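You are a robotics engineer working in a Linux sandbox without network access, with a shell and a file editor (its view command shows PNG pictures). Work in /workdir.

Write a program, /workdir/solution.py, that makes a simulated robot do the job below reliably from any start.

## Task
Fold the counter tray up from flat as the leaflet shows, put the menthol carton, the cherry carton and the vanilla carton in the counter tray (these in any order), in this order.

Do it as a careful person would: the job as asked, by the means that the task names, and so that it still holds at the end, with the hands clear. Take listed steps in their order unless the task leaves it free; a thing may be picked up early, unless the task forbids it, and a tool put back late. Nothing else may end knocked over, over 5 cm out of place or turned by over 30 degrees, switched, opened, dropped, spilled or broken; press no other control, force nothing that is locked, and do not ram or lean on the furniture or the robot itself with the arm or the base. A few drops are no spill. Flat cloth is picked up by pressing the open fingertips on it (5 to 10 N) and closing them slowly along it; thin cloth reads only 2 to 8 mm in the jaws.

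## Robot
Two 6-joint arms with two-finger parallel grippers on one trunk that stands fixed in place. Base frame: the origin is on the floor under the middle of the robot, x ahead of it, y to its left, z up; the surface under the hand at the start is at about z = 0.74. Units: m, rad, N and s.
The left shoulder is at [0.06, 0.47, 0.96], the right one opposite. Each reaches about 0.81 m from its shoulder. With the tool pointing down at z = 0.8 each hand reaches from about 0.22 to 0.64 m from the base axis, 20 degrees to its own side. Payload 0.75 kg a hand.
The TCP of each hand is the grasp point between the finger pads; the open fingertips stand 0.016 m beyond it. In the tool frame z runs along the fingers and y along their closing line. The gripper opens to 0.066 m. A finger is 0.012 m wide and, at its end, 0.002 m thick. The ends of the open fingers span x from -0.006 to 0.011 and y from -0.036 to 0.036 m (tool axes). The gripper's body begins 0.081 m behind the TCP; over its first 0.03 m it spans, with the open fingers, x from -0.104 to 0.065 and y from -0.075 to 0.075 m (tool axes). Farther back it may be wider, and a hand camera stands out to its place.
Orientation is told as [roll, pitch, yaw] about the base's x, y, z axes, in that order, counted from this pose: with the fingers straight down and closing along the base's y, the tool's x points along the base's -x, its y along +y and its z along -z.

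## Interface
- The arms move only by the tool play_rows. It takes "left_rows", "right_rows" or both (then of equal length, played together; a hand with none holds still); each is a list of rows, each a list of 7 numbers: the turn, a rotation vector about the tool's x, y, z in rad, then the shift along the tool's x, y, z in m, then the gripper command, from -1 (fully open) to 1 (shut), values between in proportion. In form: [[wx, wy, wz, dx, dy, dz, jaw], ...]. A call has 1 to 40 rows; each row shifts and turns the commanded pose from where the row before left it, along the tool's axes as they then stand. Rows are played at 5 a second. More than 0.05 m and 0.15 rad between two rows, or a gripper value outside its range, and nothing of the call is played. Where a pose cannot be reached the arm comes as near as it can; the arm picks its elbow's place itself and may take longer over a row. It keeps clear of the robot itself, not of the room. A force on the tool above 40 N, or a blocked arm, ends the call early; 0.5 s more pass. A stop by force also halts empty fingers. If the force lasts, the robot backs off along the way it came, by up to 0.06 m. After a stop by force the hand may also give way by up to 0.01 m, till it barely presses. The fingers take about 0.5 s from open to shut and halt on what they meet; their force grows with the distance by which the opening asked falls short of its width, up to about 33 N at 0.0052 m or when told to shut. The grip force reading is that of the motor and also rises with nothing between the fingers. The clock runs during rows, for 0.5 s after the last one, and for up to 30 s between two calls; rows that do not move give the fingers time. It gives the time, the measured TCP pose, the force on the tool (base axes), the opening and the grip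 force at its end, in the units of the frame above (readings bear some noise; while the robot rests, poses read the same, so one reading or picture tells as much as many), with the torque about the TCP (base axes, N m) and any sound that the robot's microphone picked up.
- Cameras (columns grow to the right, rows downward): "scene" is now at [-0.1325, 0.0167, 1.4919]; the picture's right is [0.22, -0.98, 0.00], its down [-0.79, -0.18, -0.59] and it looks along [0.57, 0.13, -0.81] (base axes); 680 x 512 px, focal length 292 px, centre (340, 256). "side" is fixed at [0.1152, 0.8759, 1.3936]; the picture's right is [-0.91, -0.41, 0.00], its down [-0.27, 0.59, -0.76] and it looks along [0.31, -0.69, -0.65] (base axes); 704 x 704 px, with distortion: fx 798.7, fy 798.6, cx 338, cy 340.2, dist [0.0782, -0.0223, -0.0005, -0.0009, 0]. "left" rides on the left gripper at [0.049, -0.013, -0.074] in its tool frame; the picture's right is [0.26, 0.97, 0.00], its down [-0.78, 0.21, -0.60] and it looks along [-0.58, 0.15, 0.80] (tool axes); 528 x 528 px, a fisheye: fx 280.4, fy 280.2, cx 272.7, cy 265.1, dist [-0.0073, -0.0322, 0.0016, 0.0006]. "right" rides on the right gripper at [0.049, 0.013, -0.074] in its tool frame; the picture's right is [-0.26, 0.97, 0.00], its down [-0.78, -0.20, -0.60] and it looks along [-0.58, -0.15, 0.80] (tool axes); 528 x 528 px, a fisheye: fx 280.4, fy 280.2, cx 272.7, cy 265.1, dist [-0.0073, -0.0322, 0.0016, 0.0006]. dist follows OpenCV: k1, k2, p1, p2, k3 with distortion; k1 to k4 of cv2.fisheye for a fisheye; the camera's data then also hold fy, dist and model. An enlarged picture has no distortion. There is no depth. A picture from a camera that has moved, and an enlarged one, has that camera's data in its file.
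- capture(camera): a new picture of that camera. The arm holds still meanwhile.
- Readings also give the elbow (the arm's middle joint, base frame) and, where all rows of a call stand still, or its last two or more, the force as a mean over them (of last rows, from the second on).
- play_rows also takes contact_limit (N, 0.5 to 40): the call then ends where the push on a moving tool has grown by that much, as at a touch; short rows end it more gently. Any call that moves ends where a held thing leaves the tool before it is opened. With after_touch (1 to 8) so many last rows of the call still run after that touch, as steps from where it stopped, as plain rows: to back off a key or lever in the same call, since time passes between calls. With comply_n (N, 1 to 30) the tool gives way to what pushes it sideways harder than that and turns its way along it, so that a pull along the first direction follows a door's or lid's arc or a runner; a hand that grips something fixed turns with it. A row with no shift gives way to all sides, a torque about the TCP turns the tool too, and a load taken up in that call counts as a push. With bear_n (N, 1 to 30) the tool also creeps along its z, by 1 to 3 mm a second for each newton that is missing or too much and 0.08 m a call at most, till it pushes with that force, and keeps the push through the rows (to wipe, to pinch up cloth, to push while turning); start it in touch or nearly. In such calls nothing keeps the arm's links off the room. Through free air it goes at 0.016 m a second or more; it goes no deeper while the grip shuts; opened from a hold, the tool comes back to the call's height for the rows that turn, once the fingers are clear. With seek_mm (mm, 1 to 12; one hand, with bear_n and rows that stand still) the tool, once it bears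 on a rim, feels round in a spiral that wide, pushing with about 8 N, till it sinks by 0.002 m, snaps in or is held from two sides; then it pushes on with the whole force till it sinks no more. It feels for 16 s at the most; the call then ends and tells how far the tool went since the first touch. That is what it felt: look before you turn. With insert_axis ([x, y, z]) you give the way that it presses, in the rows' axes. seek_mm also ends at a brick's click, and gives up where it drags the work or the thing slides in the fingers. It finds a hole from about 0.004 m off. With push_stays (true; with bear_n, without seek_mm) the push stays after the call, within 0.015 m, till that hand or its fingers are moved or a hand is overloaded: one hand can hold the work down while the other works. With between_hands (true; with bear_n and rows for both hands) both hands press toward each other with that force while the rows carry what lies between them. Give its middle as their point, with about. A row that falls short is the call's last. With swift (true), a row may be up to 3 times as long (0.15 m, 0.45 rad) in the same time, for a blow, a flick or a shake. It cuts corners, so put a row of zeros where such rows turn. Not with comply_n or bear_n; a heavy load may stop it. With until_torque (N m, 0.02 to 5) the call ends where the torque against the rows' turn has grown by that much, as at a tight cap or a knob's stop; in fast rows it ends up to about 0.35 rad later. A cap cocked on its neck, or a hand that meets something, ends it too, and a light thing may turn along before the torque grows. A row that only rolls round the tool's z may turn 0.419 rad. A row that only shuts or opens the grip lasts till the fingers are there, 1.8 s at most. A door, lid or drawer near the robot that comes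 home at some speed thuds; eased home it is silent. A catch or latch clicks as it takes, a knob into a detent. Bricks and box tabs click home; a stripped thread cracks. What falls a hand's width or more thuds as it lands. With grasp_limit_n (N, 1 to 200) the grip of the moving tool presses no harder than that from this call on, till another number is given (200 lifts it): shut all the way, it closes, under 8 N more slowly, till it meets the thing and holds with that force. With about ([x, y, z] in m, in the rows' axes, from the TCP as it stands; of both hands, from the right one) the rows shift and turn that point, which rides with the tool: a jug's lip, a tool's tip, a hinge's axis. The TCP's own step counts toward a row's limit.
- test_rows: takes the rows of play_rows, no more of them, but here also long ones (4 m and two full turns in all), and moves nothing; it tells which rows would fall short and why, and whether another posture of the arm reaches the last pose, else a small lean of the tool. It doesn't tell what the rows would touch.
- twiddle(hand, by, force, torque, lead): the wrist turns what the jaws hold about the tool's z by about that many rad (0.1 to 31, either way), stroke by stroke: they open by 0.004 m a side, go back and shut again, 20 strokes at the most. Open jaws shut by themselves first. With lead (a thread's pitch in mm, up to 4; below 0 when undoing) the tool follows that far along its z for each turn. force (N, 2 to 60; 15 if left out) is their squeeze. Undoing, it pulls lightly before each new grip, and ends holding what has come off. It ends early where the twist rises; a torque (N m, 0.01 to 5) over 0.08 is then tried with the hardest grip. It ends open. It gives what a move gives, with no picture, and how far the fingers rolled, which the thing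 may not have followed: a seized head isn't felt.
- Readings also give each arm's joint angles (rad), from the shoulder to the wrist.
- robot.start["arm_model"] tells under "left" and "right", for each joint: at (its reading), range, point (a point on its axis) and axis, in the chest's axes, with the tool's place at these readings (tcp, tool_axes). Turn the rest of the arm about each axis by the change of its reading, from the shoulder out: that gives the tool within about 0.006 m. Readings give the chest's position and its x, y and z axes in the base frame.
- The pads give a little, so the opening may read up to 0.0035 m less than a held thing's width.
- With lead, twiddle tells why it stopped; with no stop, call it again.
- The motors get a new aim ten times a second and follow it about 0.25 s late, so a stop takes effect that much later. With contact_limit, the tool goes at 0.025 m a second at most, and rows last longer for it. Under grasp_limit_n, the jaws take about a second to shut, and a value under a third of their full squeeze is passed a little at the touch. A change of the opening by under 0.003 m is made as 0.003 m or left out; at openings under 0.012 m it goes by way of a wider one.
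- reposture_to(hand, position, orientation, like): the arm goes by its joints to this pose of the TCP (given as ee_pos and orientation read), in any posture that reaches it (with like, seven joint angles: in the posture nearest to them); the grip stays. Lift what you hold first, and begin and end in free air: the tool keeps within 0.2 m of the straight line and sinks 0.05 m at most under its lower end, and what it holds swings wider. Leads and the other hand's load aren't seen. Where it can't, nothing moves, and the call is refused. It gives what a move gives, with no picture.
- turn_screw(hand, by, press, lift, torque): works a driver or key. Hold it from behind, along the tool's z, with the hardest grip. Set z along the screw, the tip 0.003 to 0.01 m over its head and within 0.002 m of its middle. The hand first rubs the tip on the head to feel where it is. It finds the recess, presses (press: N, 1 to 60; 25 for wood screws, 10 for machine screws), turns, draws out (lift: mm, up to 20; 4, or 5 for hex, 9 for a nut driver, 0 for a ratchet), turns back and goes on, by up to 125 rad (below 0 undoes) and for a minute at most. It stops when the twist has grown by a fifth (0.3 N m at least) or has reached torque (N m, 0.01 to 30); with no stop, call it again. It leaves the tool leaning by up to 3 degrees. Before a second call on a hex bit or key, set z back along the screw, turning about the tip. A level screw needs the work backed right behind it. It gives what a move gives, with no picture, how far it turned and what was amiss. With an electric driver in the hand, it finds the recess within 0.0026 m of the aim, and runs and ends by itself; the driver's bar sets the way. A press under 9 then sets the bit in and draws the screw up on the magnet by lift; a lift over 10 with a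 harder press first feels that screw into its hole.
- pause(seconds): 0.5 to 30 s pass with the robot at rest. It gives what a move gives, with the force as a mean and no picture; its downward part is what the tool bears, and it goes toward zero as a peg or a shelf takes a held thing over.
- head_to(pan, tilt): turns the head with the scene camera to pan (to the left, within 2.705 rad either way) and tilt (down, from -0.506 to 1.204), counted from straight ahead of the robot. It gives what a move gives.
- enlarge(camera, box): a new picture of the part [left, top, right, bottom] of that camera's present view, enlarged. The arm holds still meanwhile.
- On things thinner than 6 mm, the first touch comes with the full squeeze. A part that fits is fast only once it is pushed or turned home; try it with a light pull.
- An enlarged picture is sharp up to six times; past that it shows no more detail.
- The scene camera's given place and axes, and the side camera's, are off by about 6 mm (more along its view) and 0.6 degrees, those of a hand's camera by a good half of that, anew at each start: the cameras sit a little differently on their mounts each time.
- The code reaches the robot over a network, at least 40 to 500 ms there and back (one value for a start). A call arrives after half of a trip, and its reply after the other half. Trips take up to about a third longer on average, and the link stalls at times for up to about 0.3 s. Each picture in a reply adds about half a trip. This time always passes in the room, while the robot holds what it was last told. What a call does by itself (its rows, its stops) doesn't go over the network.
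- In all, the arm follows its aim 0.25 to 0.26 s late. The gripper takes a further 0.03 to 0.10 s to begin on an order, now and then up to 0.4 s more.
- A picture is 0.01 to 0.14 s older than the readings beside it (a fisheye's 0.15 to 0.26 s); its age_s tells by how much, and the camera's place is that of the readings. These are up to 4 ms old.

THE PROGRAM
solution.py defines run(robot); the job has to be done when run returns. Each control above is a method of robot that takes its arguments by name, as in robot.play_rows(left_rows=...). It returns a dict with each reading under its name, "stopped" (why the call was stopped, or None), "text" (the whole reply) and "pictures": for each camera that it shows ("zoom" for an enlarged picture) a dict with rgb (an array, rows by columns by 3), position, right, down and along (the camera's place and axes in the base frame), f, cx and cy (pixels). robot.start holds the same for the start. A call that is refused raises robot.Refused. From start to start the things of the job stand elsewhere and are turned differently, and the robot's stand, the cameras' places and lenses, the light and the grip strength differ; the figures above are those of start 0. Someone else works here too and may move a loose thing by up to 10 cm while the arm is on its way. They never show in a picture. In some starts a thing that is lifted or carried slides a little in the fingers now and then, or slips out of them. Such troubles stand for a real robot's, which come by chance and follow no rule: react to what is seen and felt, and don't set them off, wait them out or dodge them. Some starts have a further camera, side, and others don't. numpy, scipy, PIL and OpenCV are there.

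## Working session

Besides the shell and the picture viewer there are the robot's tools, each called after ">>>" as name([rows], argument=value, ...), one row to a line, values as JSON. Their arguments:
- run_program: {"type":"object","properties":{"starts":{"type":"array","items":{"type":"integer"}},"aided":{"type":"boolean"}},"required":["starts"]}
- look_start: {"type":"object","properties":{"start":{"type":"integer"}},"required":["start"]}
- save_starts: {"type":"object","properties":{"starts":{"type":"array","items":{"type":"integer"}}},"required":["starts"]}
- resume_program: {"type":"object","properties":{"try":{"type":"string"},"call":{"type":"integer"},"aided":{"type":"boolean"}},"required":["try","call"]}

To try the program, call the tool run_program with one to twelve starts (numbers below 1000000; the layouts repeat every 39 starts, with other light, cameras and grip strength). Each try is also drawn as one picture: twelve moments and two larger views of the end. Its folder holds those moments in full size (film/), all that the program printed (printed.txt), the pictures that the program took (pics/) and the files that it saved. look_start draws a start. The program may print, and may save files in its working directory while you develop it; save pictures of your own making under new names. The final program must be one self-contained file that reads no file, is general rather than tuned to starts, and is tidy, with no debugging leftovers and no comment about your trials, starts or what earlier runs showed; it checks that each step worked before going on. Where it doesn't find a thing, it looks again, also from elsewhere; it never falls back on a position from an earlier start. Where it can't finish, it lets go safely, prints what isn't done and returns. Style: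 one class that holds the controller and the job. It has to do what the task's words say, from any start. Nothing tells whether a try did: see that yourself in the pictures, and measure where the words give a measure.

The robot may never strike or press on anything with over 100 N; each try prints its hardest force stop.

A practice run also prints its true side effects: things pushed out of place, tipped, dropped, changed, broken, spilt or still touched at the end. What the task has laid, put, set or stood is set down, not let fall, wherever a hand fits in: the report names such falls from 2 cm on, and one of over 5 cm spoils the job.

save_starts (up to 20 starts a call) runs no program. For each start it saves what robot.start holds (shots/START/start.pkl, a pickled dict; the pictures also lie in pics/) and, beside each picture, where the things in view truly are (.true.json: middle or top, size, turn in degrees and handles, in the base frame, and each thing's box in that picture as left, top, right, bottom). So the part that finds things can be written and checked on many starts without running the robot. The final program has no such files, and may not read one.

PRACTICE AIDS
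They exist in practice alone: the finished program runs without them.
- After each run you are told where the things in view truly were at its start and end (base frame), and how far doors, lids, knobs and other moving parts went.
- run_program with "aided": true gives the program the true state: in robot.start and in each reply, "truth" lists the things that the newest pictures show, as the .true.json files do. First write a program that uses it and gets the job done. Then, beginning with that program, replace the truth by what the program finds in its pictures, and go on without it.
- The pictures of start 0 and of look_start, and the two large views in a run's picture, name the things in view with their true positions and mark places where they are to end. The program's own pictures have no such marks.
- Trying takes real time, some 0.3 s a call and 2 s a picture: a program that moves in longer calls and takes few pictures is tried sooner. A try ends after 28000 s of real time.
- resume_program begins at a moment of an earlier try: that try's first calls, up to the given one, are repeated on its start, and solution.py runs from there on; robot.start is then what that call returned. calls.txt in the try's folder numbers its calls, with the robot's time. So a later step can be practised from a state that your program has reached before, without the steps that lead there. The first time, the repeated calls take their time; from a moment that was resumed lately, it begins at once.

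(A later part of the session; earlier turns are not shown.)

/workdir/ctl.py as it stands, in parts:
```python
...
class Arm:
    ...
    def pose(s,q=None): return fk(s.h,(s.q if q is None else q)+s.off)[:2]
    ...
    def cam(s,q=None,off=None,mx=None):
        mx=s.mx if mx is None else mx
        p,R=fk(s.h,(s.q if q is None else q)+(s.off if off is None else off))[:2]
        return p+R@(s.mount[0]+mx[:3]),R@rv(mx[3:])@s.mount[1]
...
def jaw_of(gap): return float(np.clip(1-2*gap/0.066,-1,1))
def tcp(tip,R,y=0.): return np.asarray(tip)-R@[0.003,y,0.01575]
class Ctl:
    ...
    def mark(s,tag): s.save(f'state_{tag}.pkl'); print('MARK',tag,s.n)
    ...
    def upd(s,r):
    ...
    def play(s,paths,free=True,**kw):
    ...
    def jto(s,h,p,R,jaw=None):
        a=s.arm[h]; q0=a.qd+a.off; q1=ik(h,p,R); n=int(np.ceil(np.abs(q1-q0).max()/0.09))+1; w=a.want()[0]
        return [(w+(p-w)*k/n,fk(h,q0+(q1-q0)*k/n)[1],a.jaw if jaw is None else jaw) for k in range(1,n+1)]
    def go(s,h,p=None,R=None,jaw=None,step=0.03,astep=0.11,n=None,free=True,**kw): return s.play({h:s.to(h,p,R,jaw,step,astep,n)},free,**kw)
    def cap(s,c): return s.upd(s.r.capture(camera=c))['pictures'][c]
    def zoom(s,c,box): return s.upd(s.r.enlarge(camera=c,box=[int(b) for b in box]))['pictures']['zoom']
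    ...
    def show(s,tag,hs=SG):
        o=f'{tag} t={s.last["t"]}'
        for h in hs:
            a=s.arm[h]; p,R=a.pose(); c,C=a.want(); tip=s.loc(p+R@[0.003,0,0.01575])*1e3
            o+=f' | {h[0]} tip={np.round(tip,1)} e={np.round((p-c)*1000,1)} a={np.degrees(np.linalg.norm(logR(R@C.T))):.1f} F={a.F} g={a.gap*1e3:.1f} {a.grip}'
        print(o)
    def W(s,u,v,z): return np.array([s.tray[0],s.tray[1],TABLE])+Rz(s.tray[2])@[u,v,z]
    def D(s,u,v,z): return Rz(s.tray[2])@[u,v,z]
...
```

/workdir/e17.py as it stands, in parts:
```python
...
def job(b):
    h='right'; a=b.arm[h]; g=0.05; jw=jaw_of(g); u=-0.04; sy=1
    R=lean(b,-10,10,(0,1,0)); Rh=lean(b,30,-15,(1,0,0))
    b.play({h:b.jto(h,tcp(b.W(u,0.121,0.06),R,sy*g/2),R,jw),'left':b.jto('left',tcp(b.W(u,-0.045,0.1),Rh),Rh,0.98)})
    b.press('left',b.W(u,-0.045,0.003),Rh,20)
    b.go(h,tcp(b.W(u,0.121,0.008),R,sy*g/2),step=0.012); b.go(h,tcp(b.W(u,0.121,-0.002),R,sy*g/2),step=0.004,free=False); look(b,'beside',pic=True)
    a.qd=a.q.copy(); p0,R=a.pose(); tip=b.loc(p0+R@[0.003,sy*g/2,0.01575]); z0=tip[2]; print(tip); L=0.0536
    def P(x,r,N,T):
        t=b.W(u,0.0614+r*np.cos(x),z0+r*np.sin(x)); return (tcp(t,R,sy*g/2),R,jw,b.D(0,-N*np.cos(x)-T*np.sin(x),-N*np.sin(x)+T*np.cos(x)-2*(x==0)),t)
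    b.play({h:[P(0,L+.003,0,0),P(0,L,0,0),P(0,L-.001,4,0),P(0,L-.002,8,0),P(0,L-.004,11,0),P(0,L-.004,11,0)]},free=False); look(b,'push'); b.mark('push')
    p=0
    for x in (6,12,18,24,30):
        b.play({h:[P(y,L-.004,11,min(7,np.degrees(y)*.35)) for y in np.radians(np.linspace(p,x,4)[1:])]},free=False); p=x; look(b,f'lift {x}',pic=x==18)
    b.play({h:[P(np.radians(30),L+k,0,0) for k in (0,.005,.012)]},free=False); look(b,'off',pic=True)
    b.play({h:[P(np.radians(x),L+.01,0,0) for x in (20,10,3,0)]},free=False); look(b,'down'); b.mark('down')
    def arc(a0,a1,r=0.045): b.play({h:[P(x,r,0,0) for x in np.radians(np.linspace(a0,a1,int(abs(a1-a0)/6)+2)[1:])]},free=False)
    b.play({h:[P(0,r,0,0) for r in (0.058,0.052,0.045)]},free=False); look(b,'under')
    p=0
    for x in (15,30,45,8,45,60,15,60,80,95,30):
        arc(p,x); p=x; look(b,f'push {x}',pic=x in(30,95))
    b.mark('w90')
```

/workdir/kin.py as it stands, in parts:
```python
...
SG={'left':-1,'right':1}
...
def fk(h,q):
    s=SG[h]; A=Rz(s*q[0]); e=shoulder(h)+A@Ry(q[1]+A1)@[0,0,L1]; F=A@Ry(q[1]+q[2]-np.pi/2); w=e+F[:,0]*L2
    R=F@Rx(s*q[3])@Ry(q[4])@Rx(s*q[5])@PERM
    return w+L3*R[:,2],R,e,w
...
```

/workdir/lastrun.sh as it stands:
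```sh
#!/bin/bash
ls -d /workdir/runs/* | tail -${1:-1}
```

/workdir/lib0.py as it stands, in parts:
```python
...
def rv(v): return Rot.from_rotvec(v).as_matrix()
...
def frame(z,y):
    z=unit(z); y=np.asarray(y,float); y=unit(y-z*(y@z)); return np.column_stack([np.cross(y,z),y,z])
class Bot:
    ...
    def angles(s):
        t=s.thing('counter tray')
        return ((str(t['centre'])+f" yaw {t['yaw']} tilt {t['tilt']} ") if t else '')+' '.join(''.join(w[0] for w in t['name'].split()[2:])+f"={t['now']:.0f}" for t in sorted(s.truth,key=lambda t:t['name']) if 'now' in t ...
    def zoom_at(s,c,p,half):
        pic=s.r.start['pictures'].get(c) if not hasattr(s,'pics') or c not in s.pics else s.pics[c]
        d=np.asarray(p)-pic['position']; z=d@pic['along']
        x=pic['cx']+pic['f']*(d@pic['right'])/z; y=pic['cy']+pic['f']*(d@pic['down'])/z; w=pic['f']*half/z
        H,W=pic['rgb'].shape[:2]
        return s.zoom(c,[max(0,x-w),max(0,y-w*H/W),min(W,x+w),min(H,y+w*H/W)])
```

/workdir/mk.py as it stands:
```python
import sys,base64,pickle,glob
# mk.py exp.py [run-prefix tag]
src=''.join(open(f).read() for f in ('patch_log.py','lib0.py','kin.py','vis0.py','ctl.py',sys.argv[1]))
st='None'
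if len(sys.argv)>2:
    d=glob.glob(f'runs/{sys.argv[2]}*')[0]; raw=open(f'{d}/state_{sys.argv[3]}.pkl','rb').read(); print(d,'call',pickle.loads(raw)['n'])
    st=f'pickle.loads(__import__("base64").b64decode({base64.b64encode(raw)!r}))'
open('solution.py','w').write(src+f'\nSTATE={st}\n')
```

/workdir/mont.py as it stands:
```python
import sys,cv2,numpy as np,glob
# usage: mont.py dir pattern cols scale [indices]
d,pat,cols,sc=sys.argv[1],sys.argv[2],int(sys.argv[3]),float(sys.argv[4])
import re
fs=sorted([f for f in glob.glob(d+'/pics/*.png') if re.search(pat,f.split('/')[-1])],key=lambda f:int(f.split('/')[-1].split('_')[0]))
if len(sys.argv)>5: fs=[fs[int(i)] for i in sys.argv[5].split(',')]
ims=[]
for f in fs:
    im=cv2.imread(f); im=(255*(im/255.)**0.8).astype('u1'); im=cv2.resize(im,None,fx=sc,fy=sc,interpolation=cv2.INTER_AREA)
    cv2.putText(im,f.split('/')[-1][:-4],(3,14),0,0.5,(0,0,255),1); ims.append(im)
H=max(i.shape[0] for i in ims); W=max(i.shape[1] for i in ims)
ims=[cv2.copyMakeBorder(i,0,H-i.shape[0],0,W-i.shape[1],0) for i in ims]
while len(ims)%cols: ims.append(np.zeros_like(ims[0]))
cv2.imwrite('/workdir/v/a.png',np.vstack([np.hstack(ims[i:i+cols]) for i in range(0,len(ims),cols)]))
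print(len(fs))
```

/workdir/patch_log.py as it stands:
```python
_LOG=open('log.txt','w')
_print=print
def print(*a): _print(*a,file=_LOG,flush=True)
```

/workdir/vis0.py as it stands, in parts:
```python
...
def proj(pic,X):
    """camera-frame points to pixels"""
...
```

```bash
cd /workdir; D=$(./lastrun.sh); echo $D; cat $D/log.txt
```

```text
/workdir/runs/024_start33
  touch t=25.0 | l tip=[-42.3 -45.7   6.4] e=[ 0.6 -2.2  6.4] a=0.6 F=[-9.5 10.2  8.3] g=0.0 19.1
  press t=26.1 | l tip=[-42.6 -45.9   6. ] e=[ 0.2 -0.3 -0.4] a=0.4 F=[ 8.2 -7.3 12.2] g=0.0 18.6
beside t=28.9 | l tip=[-42.4 -46.    5.9] e=[ 0.3 -0.1 -0.5] a=0.3 F=[ 9.7 -9.1 13.2] g=0.0 18.8 | r tip=[-39.5  95.    8.8] e=[1.4 1.1 6.5] a=0.4 F=[-2.7 -3.6 17.1] g=50.2 1.0
      [0.384, 0.012, 0.741] yaw 88.0 tilt 0
[-0.0387  0.1196  0.0045]
push t=31.0 | l tip=[-39.5 -49.6   6. ] e=[ 3.8  2.7 -0.4] a=0.8 F=[ 8.3 -5.2 11.4] g=0.0 19.0 | r tip=[-42.9  81.3   8.7] e=[ 5.1 -2.1 -0.1] a=0.7 F=[-14.9  -9.1   4.7] g=51.8 4.9
      [0.39, 0.013, 0.741] yaw 89.0 tilt 0
MARK push 22
lift 6 t=32.3 | l tip=[-39.4 -49.6   5.9] e=[ 3.8  2.8 -0.5] a=0.8 F=[ 6.4 -2.7 14.2] g=0.0 18.5 | r tip=[-45.9  65.2  19.8] e=[20.6 -5.5  5.8] a=2.3 F=[ 0.7  1.3 -4.6] g=50.0 0.0
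      [0.39, 0.013, 0.742] yaw 89.0 tilt 0
lift 12 t=33.5 | l tip=[-39.4 -49.6   5.9] e=[ 3.8  2.8 -0.5] a=0.8 F=[ 6.  -3.1 12.9] g=0.0 19.2 | r tip=[-45.9  62.5  26.3] e=[22.5 -5.6  7.1] a=2.3 F=[-0.8 -1.9 -5.2] g=50.0 0.0
      [0.39, 0.013, 0.742] yaw 89.0 tilt 0
lift 18 t=34.8 | l tip=[-39.4 -49.5   5.9] e=[ 3.7  2.8 -0.5] a=0.8 F=[ 5.9 -3.5 13.7] g=0.0 18.9 | r tip=[-46.1  59.9  32.2] e=[23.6 -5.8  8. ] a=2.3 F=[-1.  -1.7 -5.8] g=50.0 0.1
      [0.39, 0.013, 0.742] yaw 89.0 tilt 0
lift 24 t=36.3 | l tip=[-39.4 -49.5   5.9] e=[ 3.7  2.8 -0.5] a=0.8 F=[ 5.7 -3.7 13.8] g=0.0 17.9 | r tip=[-45.3  56.6  37.1] e=[25.1 -5.2  8.1] a=3.0 F=[-0.1  1.2 -4.8] g=50.0 0.2
      [0.39, 0.013, 0.742] yaw 89.0 tilt 0
lift 30 t=37.5 | l tip=[-39.4 -49.4   5.9] e=[ 3.6  2.8 -0.5] a=0.8 F=[ 5.1 -3.  14.2] g=0.0 19.3 | r tip=[-47.5  54.3  38.6] e=[25.1 -7.2  5. ] a=2.6 F=[-1.2 -1.7 -5.3] g=50.0 0.0
      [0.39, 0.013, 0.742] yaw 89.0 tilt 0
off t=38.8 | l tip=[-39.4 -49.4   5.9] e=[ 3.6  2.8 -0.5] a=0.8 F=[ 6.1 -2.1 15.2] g=0.0 18.7 | r tip=[-41.3  92.3  41.2] e=[ 1.3 -0.5 -0.4] a=0.3 F=[ 4.9  9.6 -5.4] g=50.0 0.0
      [0.39, 0.013, 0.742] yaw 89.0 tilt 0
down t=40.5 | l tip=[-39.3 -49.4   5.9] e=[ 3.6  2.9 -0.5] a=0.8 F=[ 5.  -2.7 13.2] g=0.0 19.1 | r tip=[-41.7  99.2   8.6] e=[ 1.1 -0.8 -0.2] a=0.4 F=[ 1.1 -1.2  7.5] g=49.7 0.1
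      [0.39, 0.013, 0.742] yaw 89.0 tilt 0
MARK down 31
under t=42.0 | l tip=[-39.3 -49.3   5.8] e=[ 3.5  2.9 -0.5] a=0.8 F=[ 5.2 -2.1 13.8] g=0.0 18.5 | r tip=[-39.8  84.5   8.6] e=[-2.6  1.1 -0.1] a=0.2 F=[-4.4 -4.1  8. ] g=50.5 1.4
      [0.39, 0.013, 0.741] yaw 89.0 tilt 0
push 15 t=43.2 | l tip=[-39.3 -49.3   5.9] e=[ 3.5  2.9 -0.5] a=0.8 F=[ 3.5 -1.3 13.6] g=0.0 18.9 | r tip=[-39.   79.1  21.7] e=[1.1 1.7 1.3] a=0.5 F=[-0.1  1.7 -5.4] g=50.0 0.1
      [0.39, 0.013, 0.741] yaw 89.0 tilt 0
push 30 t=44.5 | l tip=[-39.3 -49.2   5.9] e=[ 3.4  2.9 -0.5] a=0.8 F=[ 4.3 -1.8 13.4] g=0.0 18.9 | r tip=[-40.8  75.   31. ] e=[ 0.6 -0.  -0.3] a=0.3 F=[-1.5 -1.1 -5.5] g=50.0 0.1
      [0.39, 0.013, 0.741] yaw 89.0 tilt 0
push 45 t=46.0 | l tip=[-39.3 -49.1   5.9] e=[ 3.4  2.9 -0.5] a=0.7 F=[ 4.2 -1.8 14.1] g=0.0 18.8 | r tip=[-41.3  68.2  39.9] e=[ 0.3 -0.5 -0.7] a=0.3 F=[-1.2 -1.1 -5. ] g=50.0 0.0
      [0.39, 0.014, 0.741] yaw 89.0 tilt 0
push 8 t=48.1 | l tip=[-39.3 -49.1   5.9] e=[ 3.3  2.9 -0.5] a=0.7 F=[ 3.5 -1.5 13.9] g=0.0 18.9 | r tip=[-41.   80.8  14.9] e=[ 0.5 -0.2 -0.2] a=0.2 F=[2.2 2.8 3.3] g=50.0 0.1
      [0.39, 0.014, 0.741] yaw 89.0 tilt 0
push 45 t=50.1 | l tip=[-39.3 -49.1   5.9] e=[ 3.3  2.9 -0.5] a=0.7 F=[ 3.5 -1.7 14.1] g=0.0 19.1 | r tip=[-41.1  68.1  40. ] e=[ 0.4 -0.2 -0.6] a=0.3 F=[-1.5 -1.5 -6.1] g=50.0 0.0
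      [0.39, 0.014, 0.741] yaw 89.0 tilt 0
push 60 t=51.4 | l tip=[-39.3 -49.1   5.9] e=[ 3.3  2.9 -0.5] a=0.7 F=[ 4.5 -1.5 14.4] g=0.0 18.8 | r tip=[-40.6  58.4  47.5] e=[ 0.9  0.2 -0.2] a=0.3 F=[-1. -2. -6.] g=50.0 0.1
      [0.39, 0.014, 0.741] yaw 89.0 tilt 0
push 15 t=53.7 | l tip=[-39.3 -49.    5.9] e=[ 3.3  2.9 -0.5] a=0.7 F=[ 3.1 -1.2 14.5] g=0.0 18.5 | r tip=[-40.9  79.3  20.2] e=[ 1.  -0.  -0.2] a=0.5 F=[1.1 2.9 3.1] g=50.0 0.0
      [0.39, 0.014, 0.741] yaw 89.0 tilt 0
push 60 t=55.9 | l tip=[-39.3 -48.9   5.9] e=[ 3.2  2.9 -0.5] a=0.7 F=[ 2.9 -0.8 14.1] g=0.0 19.0 | r tip=[-40.8  59.6  47.8] e=[-0.3  0.   0.1] a=0.5 F=[-1.9 -1.9 -5.5] g=50.0 0.0
      [0.39, 0.014, 0.741] yaw 89.0 tilt 0
push 80 t=57.4 | l tip=[-39.2 -48.9   5.9] e=[ 3.2  3.  -0.5] a=0.7 F=[ 3.7 -0.8 14.9] g=0.0 18.4 | r tip=[-40.6  44.1  52.4] e=[ 0.4  0.2 -0.7] a=0.5 F=[-5.9 -9.5  0.6] g=50.0 0.0
      [0.39, 0.014, 0.741] yaw 89.0 tilt 0
push 95 t=58.6 | l tip=[-39.2 -48.9   5.9] e=[ 3.2  3.  -0.5] a=0.7 F=[ 2.8 -1.2 14.4] g=0.0 19.0 | r tip=[-40.6  31.9  53.5] e=[ 0.9  0.2 -0.1] a=0.2 F=[-6.  -9.4  1. ] g=50.0 0.0
      [0.39, 0.014, 0.741] yaw 89.0 tilt 0
push 30 t=61.7 | l tip=[-39.2 -48.8   5.9] e=[ 3.1  3.  -0.5] a=0.7 F=[ 3.1 -1.4 14.3] g=0.0 18.9 | r tip=[-40.6  74.2  31.2] e=[ 1.5  0.3 -0.1] a=0.4 F=[1.7 2.3 3.6] g=50.0 0.0
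      [0.389, 0.014, 0.741] yaw 89.0 tilt 0
MARK w90 46
```

```bash
cd /workdir; D=$(./lastrun.sh); ls $D/pics | tail -30; python3 mont.py $D zoom 2 1.0 0,1
```

```text
018_right.json
018_right.png
027_zoom.json
027_zoom.png
033_zoom.json
033_zoom.png
037_zoom.json
037_zoom.png
043_zoom.json
043_zoom.png
055_zoom.json
055_zoom.png
057_zoom.json
057_zoom.png
2
```

View /workdir/v/a.png

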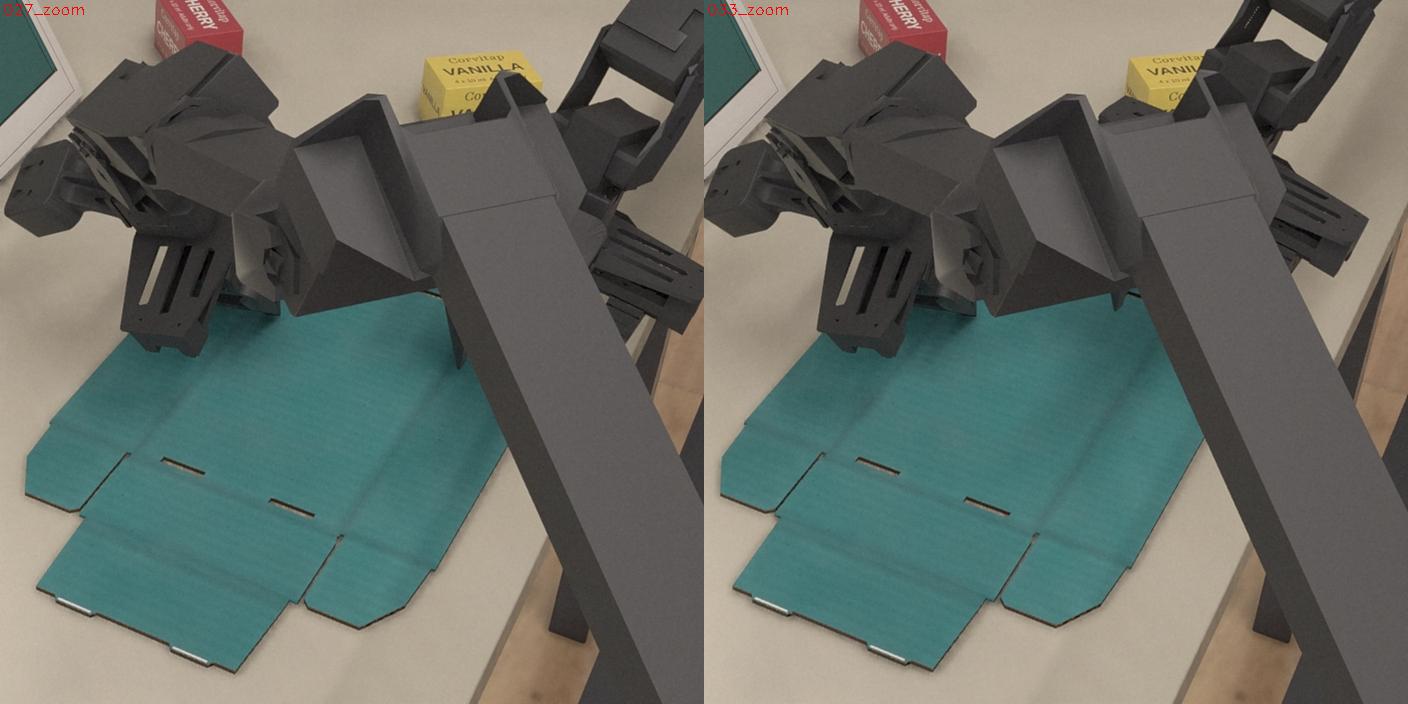

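```bash
cd /workdir; cat >> ctl.py <<'EOF'

def look(b,tag,hs=SG,at=(0,0.02,0.03),half=0.2,pic=False):
    b.show(tag,hs)
    if pic=='side': b.zoom_at('side',b.W(*at),half)
    elif pic: b.cap(pic)
    print('     ',' '.join(w for w in b.angles().split() if not w.endswith(('=0','=-0'))))
def lean(b,du,dv,y):
    return frame(-b.D(np.tan(np.radians(du)),np.tan(np.radians(dv)),1),b.D(*y))
def tipzoom(b,h,y,half=40):
    a=b.arm[h]; pic=b.pics[h]; c,Rc=a.mount; uv=proj(pic,((np.array([[0.003,y,0.01575]])-c-a.mx[:3])@(rv(a.mx[3:])@Rc)))[0]
    return b.zoom(h,[uv[0]-half,uv[1]-half,uv[0]+half,uv[1]+half])
EOF
cat > e18.py <<'EOF'
def job(b):
    h='right'; a=b.arm[h]
    tipzoom(b,h,0.025,50)
    for i in range(8):
        R=a.pose()[1]; Rc=fk(h,a.qc)[1]
        r=b.upd(b.r.play_rows(right_rows=[[0,0,0,*(Rc.T@(Z*0.0015)).tolist(),a.jaw]]))
        look(b,f'up {i}'); tipzoom(b,h,0.025,50)
EOF
python3 mk.py e18.py 024 push
```

```text
runs/024_start33 call 22
```

>>> resume_program(try="024_start33", call=22, aided=true)

```text
start 33: the program ran to its end; ended at 40 s after 17 calls; force stops 0; side effects: ct tray is still touched; ct tray back is still touched; picture: runs/025_start33/film.png
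truly, at the start (base frame, m): counter tray middle [0.383, 0.014, 0.741], turned 88.0 degrees; menthol carton middle [0.546, 0.413, 0.762], turned -117.0 degrees; counter tray inside top [0.379, 0.014, 0.743], turned 88.0 degrees; cherry carton middle [0.604, -0.29, 0.762], turned 134.0 degrees; vanilla carton middle [0.396, -0.309, 0.762], turned -142.0 degrees; counter tray right wall top middle [0.388, 0.186, 0.741], turned to 0.0 degrees (shut 90.0, open 0.0); counter tray right outer wall middle [0.387, 0.156, 0.741], turned to 0.0 degrees (shut 90.0, open 0.0); counter tray right inner wall middle [0.389, 0.216, 0.741], turned to 0.0 degrees (shut 90.0, open 0.0); counter tray right back ear middle [0.3, 0.156, 0.741], turned to 0.0 degrees (shut 90.0, open 0.0); counter tray right front ear middle [0.474, 0.151, 0.741], turned to 0.0 degrees (shut 90.0, open 0.0); counter tray back wall middle [0.295, 0.016, 0.741], turned to 0.0 degrees (shut 90.0, open 0.0); counter tray front wall middle [0.472, 0.012, 0.741], turned to 0.0 degrees (shut 90.0, open 0.0); counter tray left inner wall middle [0.378, -0.188, 0.741], turned to 0.0 degrees (shut 90.0, open 0.0); counter tray left wall top middle [0.379, -0.158, 0.741], turned to 0.0 degrees (shut 90.0, open 0.0); counter tray left outer wall middle [0.38, -0.129, 0.741], turned to 0.0 degrees (shut 90.0, open 0.0); counter tray left back ear middle [0.293, -0.123, 0.741], turned to 0.0 degrees (shut 90.0, open 0.0)
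truly, at the end (base frame, m): counter tray middle [0.391, 0.013, 0.741], turned 89.0 degrees; menthol carton middle [0.546, 0.413, 0.762], turned -117.0 degrees; counter tray inside top [0.387, 0.014, 0.743], turned 89.0 degrees; cherry carton middle [0.604, -0.29, 0.762], turned 134.0 degrees; vanilla carton middle [0.396, -0.309, 0.762], turned -142.0 degrees; counter tray front wall middle [0.479, 0.012, 0.742], turned to 0.1 degrees (shut 90.0, open 0.0); counter tray back wall middle [0.302, 0.015, 0.742], turned to -0.0 degrees (shut 90.0, open 0.0); counter tray left back ear middle [0.302, -0.125, 0.742], turned to 0.3 degrees (shut 90.0, open 0.0); counter tray left front ear middle [0.475, -0.127, 0.742], turned to 0.4 degrees (shut 90.0, open 0.0); counter tray left outer wall middle [0.389, -0.129, 0.742], turned to 0.4 degrees (shut 90.0, open 0.0); counter tray left wall top middle [0.388, -0.159, 0.742], turned to -0.0 degrees (shut 90.0, open 0.0); counter tray right front ear middle [0.479, 0.152, 0.742], turned to 0.0 degrees (shut 90.0, open 0.0); counter tray left inner wall middle [0.388, -0.188, 0.742], turned to -0.0 degrees (shut 90.0, open 0.0); counter tray right outer wall middle [0.392, 0.156, 0.742], turned to 0.5 degrees (shut 90.0, open 0.0); counter tray right back ear middle [0.306, 0.154, 0.742], turned to 0.0 degrees (shut 90.0, open 0.0); counter tray right wall top middle [0.393, 0.186, 0.742], turned to -0.0 degrees (shut 90.0, open 0.0)
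truly, parts that move: counter tray right wall top turns from 90 (shut) to 0 (open) degrees: 0 at the start, 0 to 0 on the way, -0 at the end; counter tray right outer wall turns from 90 (shut) to 0 (open) degrees: 0 at the start, 0 to 0.5 on the way, 0.5 at the end; counter tray right inner wall turns from 90 (shut) to 0 (open) degrees: 0 at the start, 0 to 0 on the way, 0 at the end; counter tray right back ear turns from 90 (shut) to 0 (open) degrees: 0 at the start, 0 to 0 on the way, 0 at the end; counter tray right front ear turns from 90 (shut) to 0 (open) degrees: 0 at the start, 0 to 0 on the way, 0 at the end; counter tray back wall turns from 90 (shut) to 0 (open) degrees: 0 at the start, 0 to 0 on the way, -0 at the end; counter tray front wall turns from 90 (shut) to 0 (open) degrees: 0 at the start, 0 to 0.1 on the way, 0.1 at the end; counter tray left inner wall turns from 90 (shut) to 0 (open) degrees: 0 at the start, 0 to 0 on the way, -0 at the end
```

```bash
cd /workdir; D=$(./lastrun.sh); echo $D; cat $D/log.txt; python3 mont.py $D zoom 3 0.8
```

```text
/workdir/runs/025_start33
up 0 t=32.1 | l tip=[-39.2 -49.9   5.8] e=[ 4.1  3.  -0.6] a=0.8 F=[ 7.4 -5.1 12.4] g=0.0 18.4 | r tip=[-43.2  81.3   8.8] e=[ 5.1 -2.4  0.1] a=0.8 F=[-14.9  -8.3   3.1] g=51.8 5.1
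      [0.39, 0.013, 0.741] yaw 89.0 tilt 0
up 1 t=33.2 | l tip=[-39.2 -49.9   5.8] e=[ 4.1  3.  -0.6] a=0.8 F=[ 7.7 -4.4 13.1] g=0.0 19.0 | r tip=[-43.6  81.2   8.8] e=[ 5.2 -2.7  0.1] a=0.8 F=[-14.7  -7.4   1.9] g=51.8 4.6
      [0.39, 0.013, 0.741] yaw 89.0 tilt 0
up 2 t=34.3 | l tip=[-39.2 -50.    5.8] e=[ 4.2  3.  -0.6] a=0.8 F=[ 7.1 -5.  13.9] g=0.0 18.1 | r tip=[-43.8  81.2   8.4] e=[ 5.3 -2.9 -0.3] a=0.8 F=[-13.1  -4.8   0.8] g=51.8 4.3
      [0.39, 0.013, 0.741] yaw 89.0 tilt 0
up 3 t=35.4 | l tip=[-39.1 -50.    5.8] e=[ 4.2  3.1 -0.6] a=0.8 F=[ 6.  -4.4 13.3] g=0.0 18.4 | r tip=[-44.3  81.1   8.4] e=[ 5.3 -3.4 -0.4] a=1.0 F=[-13.1  -5.2   0.6] g=51.8 4.2
      [0.39, 0.013, 0.741] yaw 89.0 tilt 0
up 4 t=36.5 | l tip=[-39.1 -50.1   5.8] e=[ 4.3  3.1 -0.6] a=0.8 F=[ 5.2 -4.2 12.3] g=0.0 19.4 | r tip=[-44.7  81.1   8.7] e=[ 5.3 -3.7 -0.1] a=1.1 F=[-10.9  -2.7  -1.5] g=51.8 4.4
      [0.39, 0.013, 0.741] yaw 89.0 tilt 0
up 5 t=37.6 | l tip=[-39.1 -50.1   5.8] e=[ 4.3  3.1 -0.6] a=0.8 F=[ 6.2 -3.5 13.4] g=0.0 18.6 | r tip=[-45.5  80.9   8.5] e=[ 5.5 -4.5 -0.2] a=1.3 F=[-11.4  -4.6   0. ] g=51.8 4.3
      [0.39, 0.013, 0.741] yaw 89.0 tilt 0
up 6 t=38.7 | l tip=[-39.  -50.1   5.8] e=[ 4.3  3.2 -0.6] a=0.8 F=[ 5.4 -3.4 12.7] g=0.0 19.0 | r tip=[-45.7  80.9   8.6] e=[ 5.6 -4.7 -0.1] a=1.4 F=[-9.9 -0.7 -2.1] g=51.6 4.0
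      [0.39, 0.013, 0.741] yaw 89.0 tilt 0
up 7 t=39.8 | l tip=[-39.  -50.2   5.8] e=[ 4.4  3.2 -0.6] a=0.8 F=[ 6.6 -3.6 14. ] g=0.0 19.2 | r tip=[-46.4  81.1   8.7] e=[ 5.4 -5.3 -0. ] a=1.5 F=[-8.8 -2.2 -1.8] g=51.6 3.8
      [0.391, 0.013, 0.741] yaw 89.0 tilt 0
9
```

View /workdir/v/a.png

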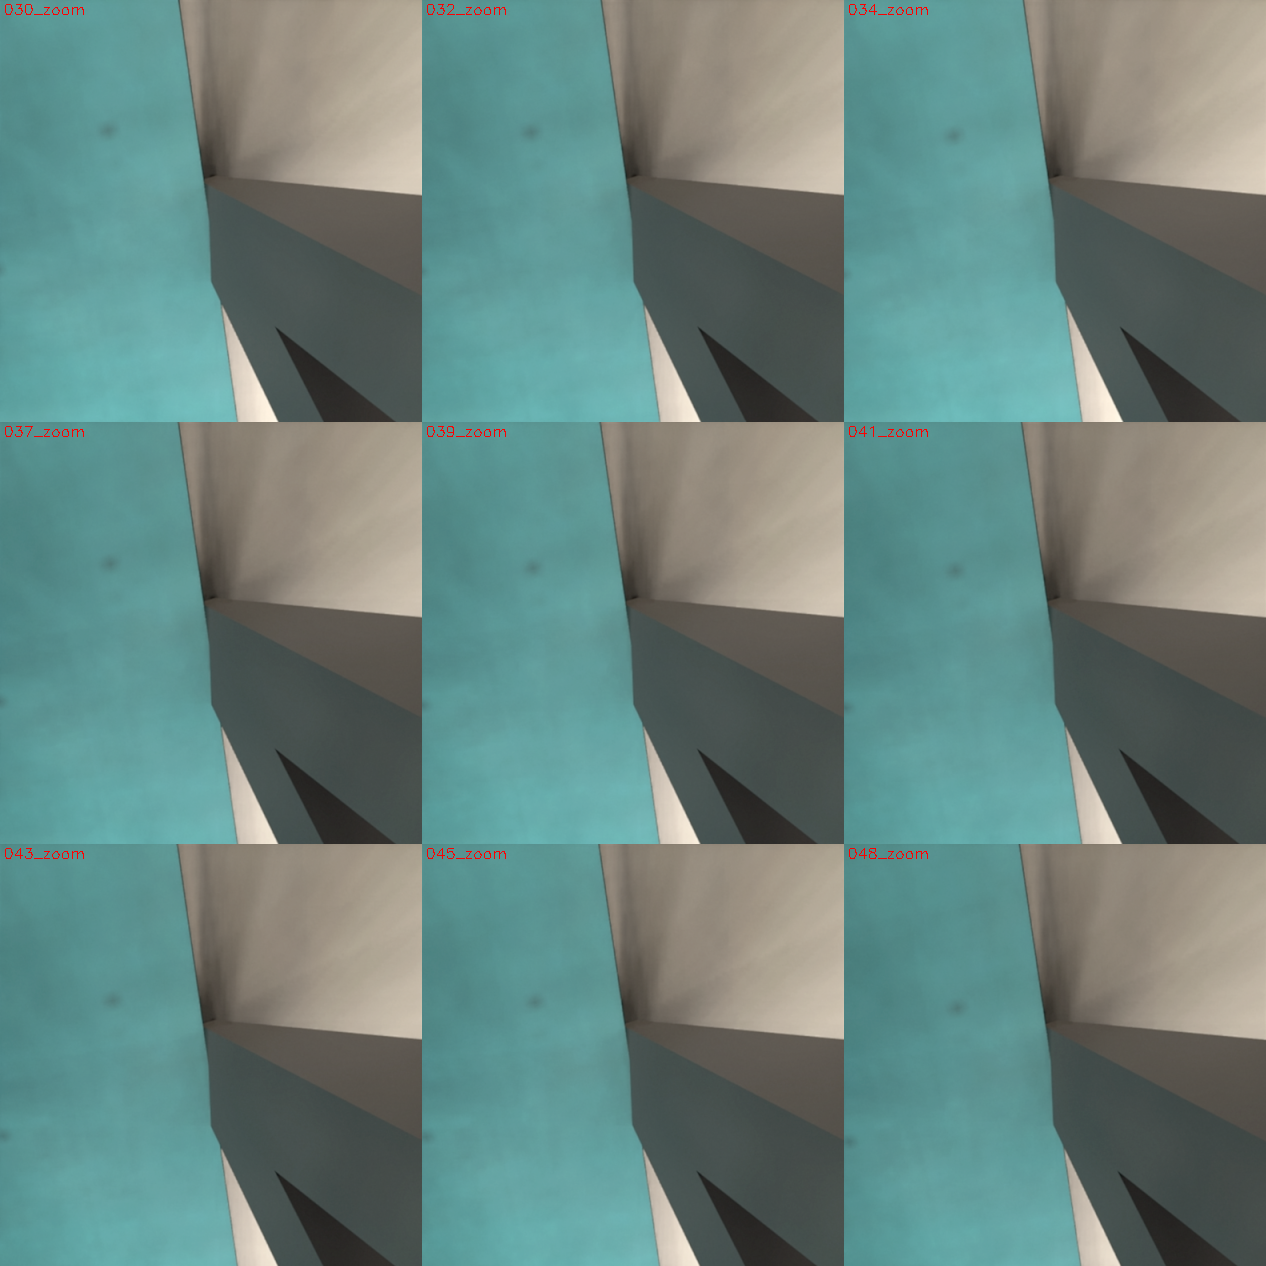

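```bash
cd /workdir; cat >> ctl.py <<'EOF'
def peek(b,h,P,half=45):
    c,Rc=b.arm[h].cam(); uv=proj(b.pics[h],((np.array([P])-c)@Rc))[0]
    return b.zoom(h,[uv[0]-half,uv[1]-half,uv[0]+half,uv[1]+half])
EOF
cat > e19.py <<'EOF'
def job(b):
    h='right'; a=b.arm[h]; g=0.05; jw=jaw_of(g); u=-0.04; sy=1
    R=lean(b,0,5,(0,1,0)); Rh=frame(b.D(-1,0,-0.9),b.D(0,-1,0))
    b.play({h:b.jto(h,tcp(b.W(u,0.121,0.06),R,sy*g/2),R,jw),'left':b.jto('left',tcp(b.W(0.07,0.105,0.06),Rh),Rh,-1)})
    b.go('left',tcp(b.W(0.07,0.105,0.012),Rh),step=0.012)
    T=b.W(u,0.118,0.004)
    b.go(h,tcp(b.W(u,0.121,0.008),R,sy*g/2),step=0.012); look(b,'8'); peek(b,'left',T,25)
    for z in (0.005,0.003,0.001,-0.001,-0.004):
        b.go(h,tcp(b.W(u,0.121,z),R,sy*g/2),step=0.004,free=False); look(b,f'{z}',[h]); peek(b,'left',T,25)
    b.mark('down')
EOF
python3 mk.py e19.py 017 cal
```

```text
runs/017_start33 call 14
```

>>> resume_program(try="017_start33", call=14, aided=true)

```text
start 33: the program ran to its end; ended at 35 s after 14 calls; force stops 0; side effects: none; picture: runs/026_start33/film.png
truly, at the start (base frame, m): counter tray middle [0.383, 0.014, 0.741], turned 88.0 degrees; menthol carton middle [0.546, 0.413, 0.762], turned -117.0 degrees; counter tray inside top [0.379, 0.014, 0.743], turned 88.0 degrees; cherry carton middle [0.604, -0.29, 0.762], turned 134.0 degrees; vanilla carton middle [0.396, -0.309, 0.762], turned -142.0 degrees; counter tray right wall top middle [0.388, 0.186, 0.741], turned to 0.0 degrees (shut 90.0, open 0.0); counter tray right outer wall middle [0.387, 0.156, 0.741], turned to 0.0 degrees (shut 90.0, open 0.0); counter tray right inner wall middle [0.389, 0.216, 0.741], turned to 0.0 degrees (shut 90.0, open 0.0);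 counter tray right back ear middle [0.3, 0.156, 0.741], turned to 0.0 degrees (shut 90.0, open 0.0); counter tray right front ear middle [0.474, 0.151, 0.741], turned to 0.0 degrees (shut 90.0, open 0.0); counter tray back wall middle [0.295, 0.016, 0.741], turned to 0.0 degrees (shut 90.0, open 0.0); counter tray front wall middle [0.472, 0.012, 0.741], turned to 0.0 degrees (shut 90.0, open 0.0); counter tray left inner wall middle [0.378, -0.188, 0.741], turned to 0.0 degrees (shut 90.0, open 0.0); counter tray left wall top middle [0.379, -0.158, 0.741], turned to 0.0 degrees (shut 90.0, open 0.0); counter tray left outer wall middle [0.38, -0.129, 0.741], turned to 0.0 degrees (shut 90.0, open 0.0); counter tray left back ear middle [0.293, -0.123, 0.741], turned to 0.0 degrees (shut 90.0, open 0.0)
truly, at the end (base frame, m): counter tray middle [0.383, 0.014, 0.741], turned 88.0 degrees; menthol carton middle [0.546, 0.413, 0.762], turned -117.0 degrees; counter tray inside top [0.379, 0.014, 0.743], turned 88.0 degrees; cherry carton middle [0.604, -0.29, 0.762], turned 134.0 degrees; vanilla carton middle [0.396, -0.309, 0.762], turned -142.0 degrees; counter tray back wall middle [0.295, 0.016, 0.741], turned to 0.0 degrees (shut 90.0, open 0.0); counter tray right back ear middle [0.3, 0.156, 0.741], turned to 0.0 degrees (shut 90.0, open 0.0); counter tray left back ear middle [0.293, -0.123, 0.741], turned to 0.0 degrees (shut 90.0, open 0.0); counter tray right outer wall middle [0.387, 0.156, 0.741], turned to 0.0 degrees (shut 90.0, open 0.0); counter tray right wall top middle [0.388, 0.186, 0.741], turned to 0.0 degrees (shut 90.0, open 0.0); counter tray left outer wall middle [0.38, -0.129, 0.741], turned to 0.0 degrees (shut 90.0, open 0.0);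 counter tray right inner wall middle [0.389, 0.216, 0.741], turned to 0.0 degrees (shut 90.0, open 0.0); counter tray left wall top middle [0.379, -0.158, 0.741], turned to 0.0 degrees (shut 90.0, open 0.0); counter tray left inner wall middle [0.378, -0.188, 0.741], turned to 0.0 degrees (shut 90.0, open 0.0); counter tray front wall middle [0.472, 0.012, 0.741], turned to 0.0 degrees (shut 90.0, open 0.0); counter tray right front ear middle [0.474, 0.151, 0.741], turned to 0.0 degrees (shut 90.0, open 0.0)
truly, parts that move: counter tray right wall top turns from 90 (shut) to 0 (open) degrees: 0 at the start, 0 to 0 on the way, 0 at the end; counter tray right outer wall turns from 90 (shut) to 0 (open) degrees: 0 at the start, 0 to 0 on the way, 0 at the end; counter tray right inner wall turns from 90 (shut) to 0 (open) degrees: 0 at the start, 0 to 0 on the way, 0 at the end; counter tray right back ear turns from 90 (shut) to 0 (open) degrees: 0 at the start, 0 to 0 on the way, 0 at the end; counter tray right front ear turns from 90 (shut) to 0 (open) degrees: 0 at the start, 0 to 0 on the way, 0 at the end; counter tray back wall turns from 90 (shut) to 0 (open) degrees: 0 at the start, 0 to 0 on the way, 0 at the end; counter tray front wall turns from 90 (shut) to 0 (open) degrees: 0 at the start, 0 to 0 on the way, 0 at the end; counter tray left inner wall turns from 90 (shut) to 0 (open) degrees: 0 at the start, 0 to 0 on the way, 0 at the end
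```

```bash
cd /workdir; D=$(./lastrun.sh); echo $D; cat $D/log.txt; python3 mont.py $D zoom 3 0.8
```

```text
/workdir/runs/026_start33
8 t=29.0 | l tip=[ 70.2 105.5  12.4] e=[-0.5  0.3  0.4] a=0.2 F=[-2.4  2.1  4.4] g=65.9 0.1 | r tip=[-41.   96.   10.8] e=[ 0.1 -1.   0.6] a=0.1 F=[0.3 2.3 2.6] g=50.0 0.1
      [0.383, 0.014, 0.741] yaw 88.0 tilt 0
0.005 t=30.2 | r tip=[-41.3  96.2   6.8] e=[-0.1 -1.3 -0.4] a=0.1 F=[-0.2  1.3  2.5] g=50.0 0.0
      [0.383, 0.014, 0.741] yaw 88.0 tilt 0
0.003 t=31.3 | r tip=[-42.   96.3   5.6] e=[-0.2 -2.   0.4] a=0.2 F=[-1.5 -2.1  7.2] g=50.0 0.1
      [0.383, 0.014, 0.741] yaw 88.0 tilt 0
0.001 t=32.3 | r tip=[-42.   96.2   5.5] e=[-0.1 -2.   2.3] a=0.1 F=[-1.7 -1.8 12. ] g=50.2 0.0
      [0.383, 0.014, 0.741] yaw 88.0 tilt 0
-0.001 t=33.4 | r tip=[-42.   96.1   5.5] e=[ 0.  -2.   4.3] a=0.1 F=[-2.4 -3.6 14.3] g=50.2 0.4
      [0.383, 0.014, 0.741] yaw 88.0 tilt 0
-0.004 t=34.5 | r tip=[-41.8  96.    5.5] e=[ 0.1 -1.8  7.3] a=0.3 F=[-3.8 -8.  17.6] g=50.5 1.2
      [0.383, 0.014, 0.741] yaw 88.0 tilt 0
MARK down 28
6
```

View /workdir/v/a.png

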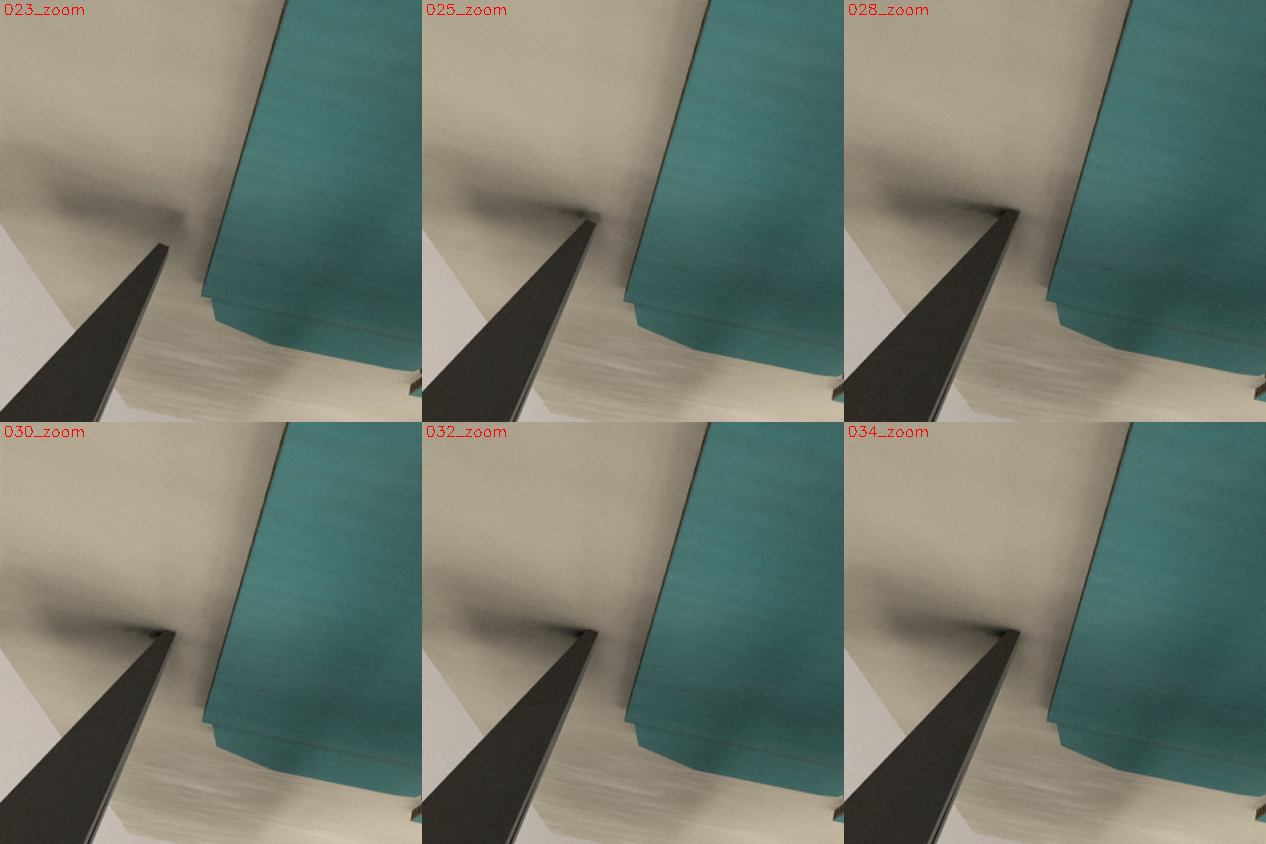

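```bash
cd /workdir
sed -e 's/R=lean(b,-10,10,(0,1,0))/R=lean(b,0,8,(0,1,0))/' -e '1,6d' e17.py > e20.py
sed -i -e "s/,pic=True//g; s/,pic=x==18//; s/,pic=x in(30,95)//" e20.py
sed -i -e "s/look(b,'push'); b.mark/look(b,'push'); tipzoom(b,h,.025,50); b.mark/; s/look(b,f'lift {x}')/look(b,f'lift {x}'); tipzoom(b,h,.025,50)/; s/for x in (6,12,18,24,30)/for x in (3,6,12,18,24,30)/" e20.py
sed -i -e "s/    def arc(a0,a1,r=0.045)/    if b.thing('counter tray back wall')['now']<2: return\n&/" e20.py; cat e20.py; python3 mk.py e20.py 017 cal
```

```text
def job(b):
    h='right'; a=b.arm[h]; g=0.05; jw=jaw_of(g); u=-0.04; sy=1
    R=lean(b,0,8,(0,1,0)); Rh=lean(b,30,-15,(1,0,0))
    b.play({h:b.jto(h,tcp(b.W(u,0.121,0.06),R,sy*g/2),R,jw),'left':b.jto('left',tcp(b.W(u,-0.045,0.1),Rh),Rh,0.98)})
    b.press('left',b.W(u,-0.045,0.003),Rh,20)
    b.go(h,tcp(b.W(u,0.121,0.008),R,sy*g/2),step=0.012); b.go(h,tcp(b.W(u,0.121,-0.002),R,sy*g/2),step=0.004,free=False); look(b,'beside')
    a.qd=a.q.copy(); p0,R=a.pose(); tip=b.loc(p0+R@[0.003,sy*g/2,0.01575]); z0=tip[2]; print(tip); L=0.0536
    def P(x,r,N,T):
        t=b.W(u,0.0614+r*np.cos(x),z0+r*np.sin(x)); return (tcp(t,R,sy*g/2),R,jw,b.D(0,-N*np.cos(x)-T*np.sin(x),-N*np.sin(x)+T*np.cos(x)-2*(x==0)),t)
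    b.play({h:[P(0,L+.003,0,0),P(0,L,0,0),P(0,L-.001,4,0),P(0,L-.002,8,0),P(0,L-.004,11,0),P(0,L-.004,11,0)]},free=False); look(b,'push'); tipzoom(b,h,.025,50); b.mark('push')
    p=0
    for x in (3,6,12,18,24,30):
        b.play({h:[P(y,L-.004,11,min(7,np.degrees(y)*.35)) for y in np.radians(np.linspace(p,x,4)[1:])]},free=False); p=x; look(b,f'lift {x}'); tipzoom(b,h,.025,50)
    b.play({h:[P(np.radians(30),L+k,0,0) for k in (0,.005,.012)]},free=False); look(b,'off')
    b.play({h:[P(np.radians(x),L+.01,0,0) for x in (20,10,3,0)]},free=False); look(b,'down'); b.mark('down')
    if b.thing('counter tray back wall')['now']<2: return
    def arc(a0,a1,r=0.045): b.play({h:[P(x,r,0,0) for x in np.radians(np.linspace(a0,a1,int(abs(a1-a0)/6)+2)[1:])]},free=False)
    b.play({h:[P(0,r,0,0) for r in (0.058,0.052,0.045)]},free=False); look(b,'under')
    p=0
    for x in (15,30,45,8,45,60,15,60,80,95,30):
        arc(p,x); p=x; look(b,f'push {x}')
    b.mark('w90')
runs/017_start33 call 14
```

>>> resume_program(try="017_start33", call=14, aided=true)

```text
start 33: the program ran to its end; ended at 43 s after 22 calls; force stops 0; side effects: ct tray is still touched; picture: runs/027_start33/film.png
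truly, at the start (base frame, m): counter tray middle [0.383, 0.014, 0.741], turned 88.0 degrees; menthol carton middle [0.546, 0.413, 0.762], turned -117.0 degrees; counter tray inside top [0.379, 0.014, 0.743], turned 88.0 degrees; cherry carton middle [0.604, -0.29, 0.762], turned 134.0 degrees; vanilla carton middle [0.396, -0.309, 0.762], turned -142.0 degrees; counter tray right wall top middle [0.388, 0.186, 0.741], turned to 0.0 degrees (shut 90.0, open 0.0); counter tray right outer wall middle [0.387, 0.156, 0.741], turned to 0.0 degrees (shut 90.0, open 0.0); counter tray right inner wall middle [0.389, 0.216, 0.741], turned to 0.0 degrees (shut 90.0, open 0.0); counter tray right back ear middle [0.3, 0.156, 0.741], turned to 0.0 degrees (shut 90.0, open 0.0); counter tray right front ear middle [0.474, 0.151, 0.741], turned to 0.0 degrees (shut 90.0, open 0.0); counter tray back wall middle [0.295, 0.016, 0.741], turned to 0.0 degrees (shut 90.0, open 0.0); counter tray front wall middle [0.472, 0.012, 0.741], turned to 0.0 degrees (shut 90.0, open 0.0); counter tray left inner wall middle [0.378, -0.188, 0.741], turned to 0.0 degrees (shut 90.0, open 0.0); counter tray left wall top middle [0.379, -0.158, 0.741], turned to 0.0 degrees (shut 90.0, open 0.0); counter tray left outer wall middle [0.38, -0.129, 0.741], turned to 0.0 degrees (shut 90.0, open 0.0); counter tray left back ear middle [0.293, -0.123, 0.741], turned to 0.0 degrees (shut 90.0, open 0.0)
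truly, at the end (base frame, m): counter tray middle [0.392, 0.014, 0.741], turned 89.0 degrees; menthol carton middle [0.546, 0.413, 0.762], turned -117.0 degrees; counter tray inside top [0.388, 0.014, 0.743], turned 89.0 degrees; cherry carton middle [0.604, -0.29, 0.762], turned 134.0 degrees; vanilla carton middle [0.396, -0.309, 0.762], turned -142.0 degrees; counter tray back wall middle [0.304, 0.016, 0.742], turned to 0.2 degrees (shut 90.0, open 0.0); counter tray front wall middle [0.48, 0.013, 0.742], turned to 0.4 degrees (shut 90.0, open 0.0); counter tray left back ear middle [0.303, -0.124, 0.742], turned to 0.0 degrees (shut 90.0, open 0.0); counter tray left front ear middle [0.477, -0.126, 0.742], turned to 0.2 degrees (shut 90.0, open 0.0); counter tray left outer wall middle [0.39, -0.128, 0.742], turned to 0.2 degrees (shut 90.0, open 0.0); counter tray left wall top middle [0.389, -0.158, 0.742], turned to -0.0 degrees (shut 90.0, open 0.0); counter tray right front ear middle [0.481, 0.153, 0.742], turned to 0.0 degrees (shut 90.0, open 0.0); counter tray left inner wall middle [0.389, -0.187, 0.742], turned to -0.0 degrees (shut 90.0, open 0.0); counter tray right outer wall middle [0.394, 0.157, 0.742], turned to 0.2 degrees (shut 90.0, open 0.0); counter tray right back ear middle [0.307, 0.155, 0.742], turned to 0.0 degrees (shut 90.0, open 0.0); counter tray right wall top middle [0.394, 0.187, 0.742], turned to -0.0 degrees (shut 90.0, open 0.0)
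truly, parts that move: counter tray right wall top turns from 90 (shut) to 0 (open) degrees: 0 at the start, 0 to 0 on the way, -0 at the end; counter tray right outer wall turns from 90 (shut) to 0 (open) degrees: 0 at the start, 0 to 0.6 on the way, 0.2 at the end; counter tray right inner wall turns from 90 (shut) to 0 (open) degrees: 0 at the start, 0 to 0 on the way, 0 at the end; counter tray right back ear turns from 90 (shut) to 0 (open) degrees: 0 at the start, 0 to 0 on the way, 0 at the end; counter tray right front ear turns from 90 (shut) to 0 (open) degrees: 0 at the start, 0 to 0 on the way, 0 at the end; counter tray back wall turns from 90 (shut) to 0 (open) degrees: 0 at the start, 0 to 5.7 on the way, 0.2 at the end; counter tray front wall turns from 90 (shut) to 0 (open) degrees: 0 at the start, 0 to 6.3 on the way, 0.4 at the end; counter tray left inner wall turns from 90 (shut) to 0 (open) degrees: 0 at the start, 0 to 0 on the way, -0 at the end
```

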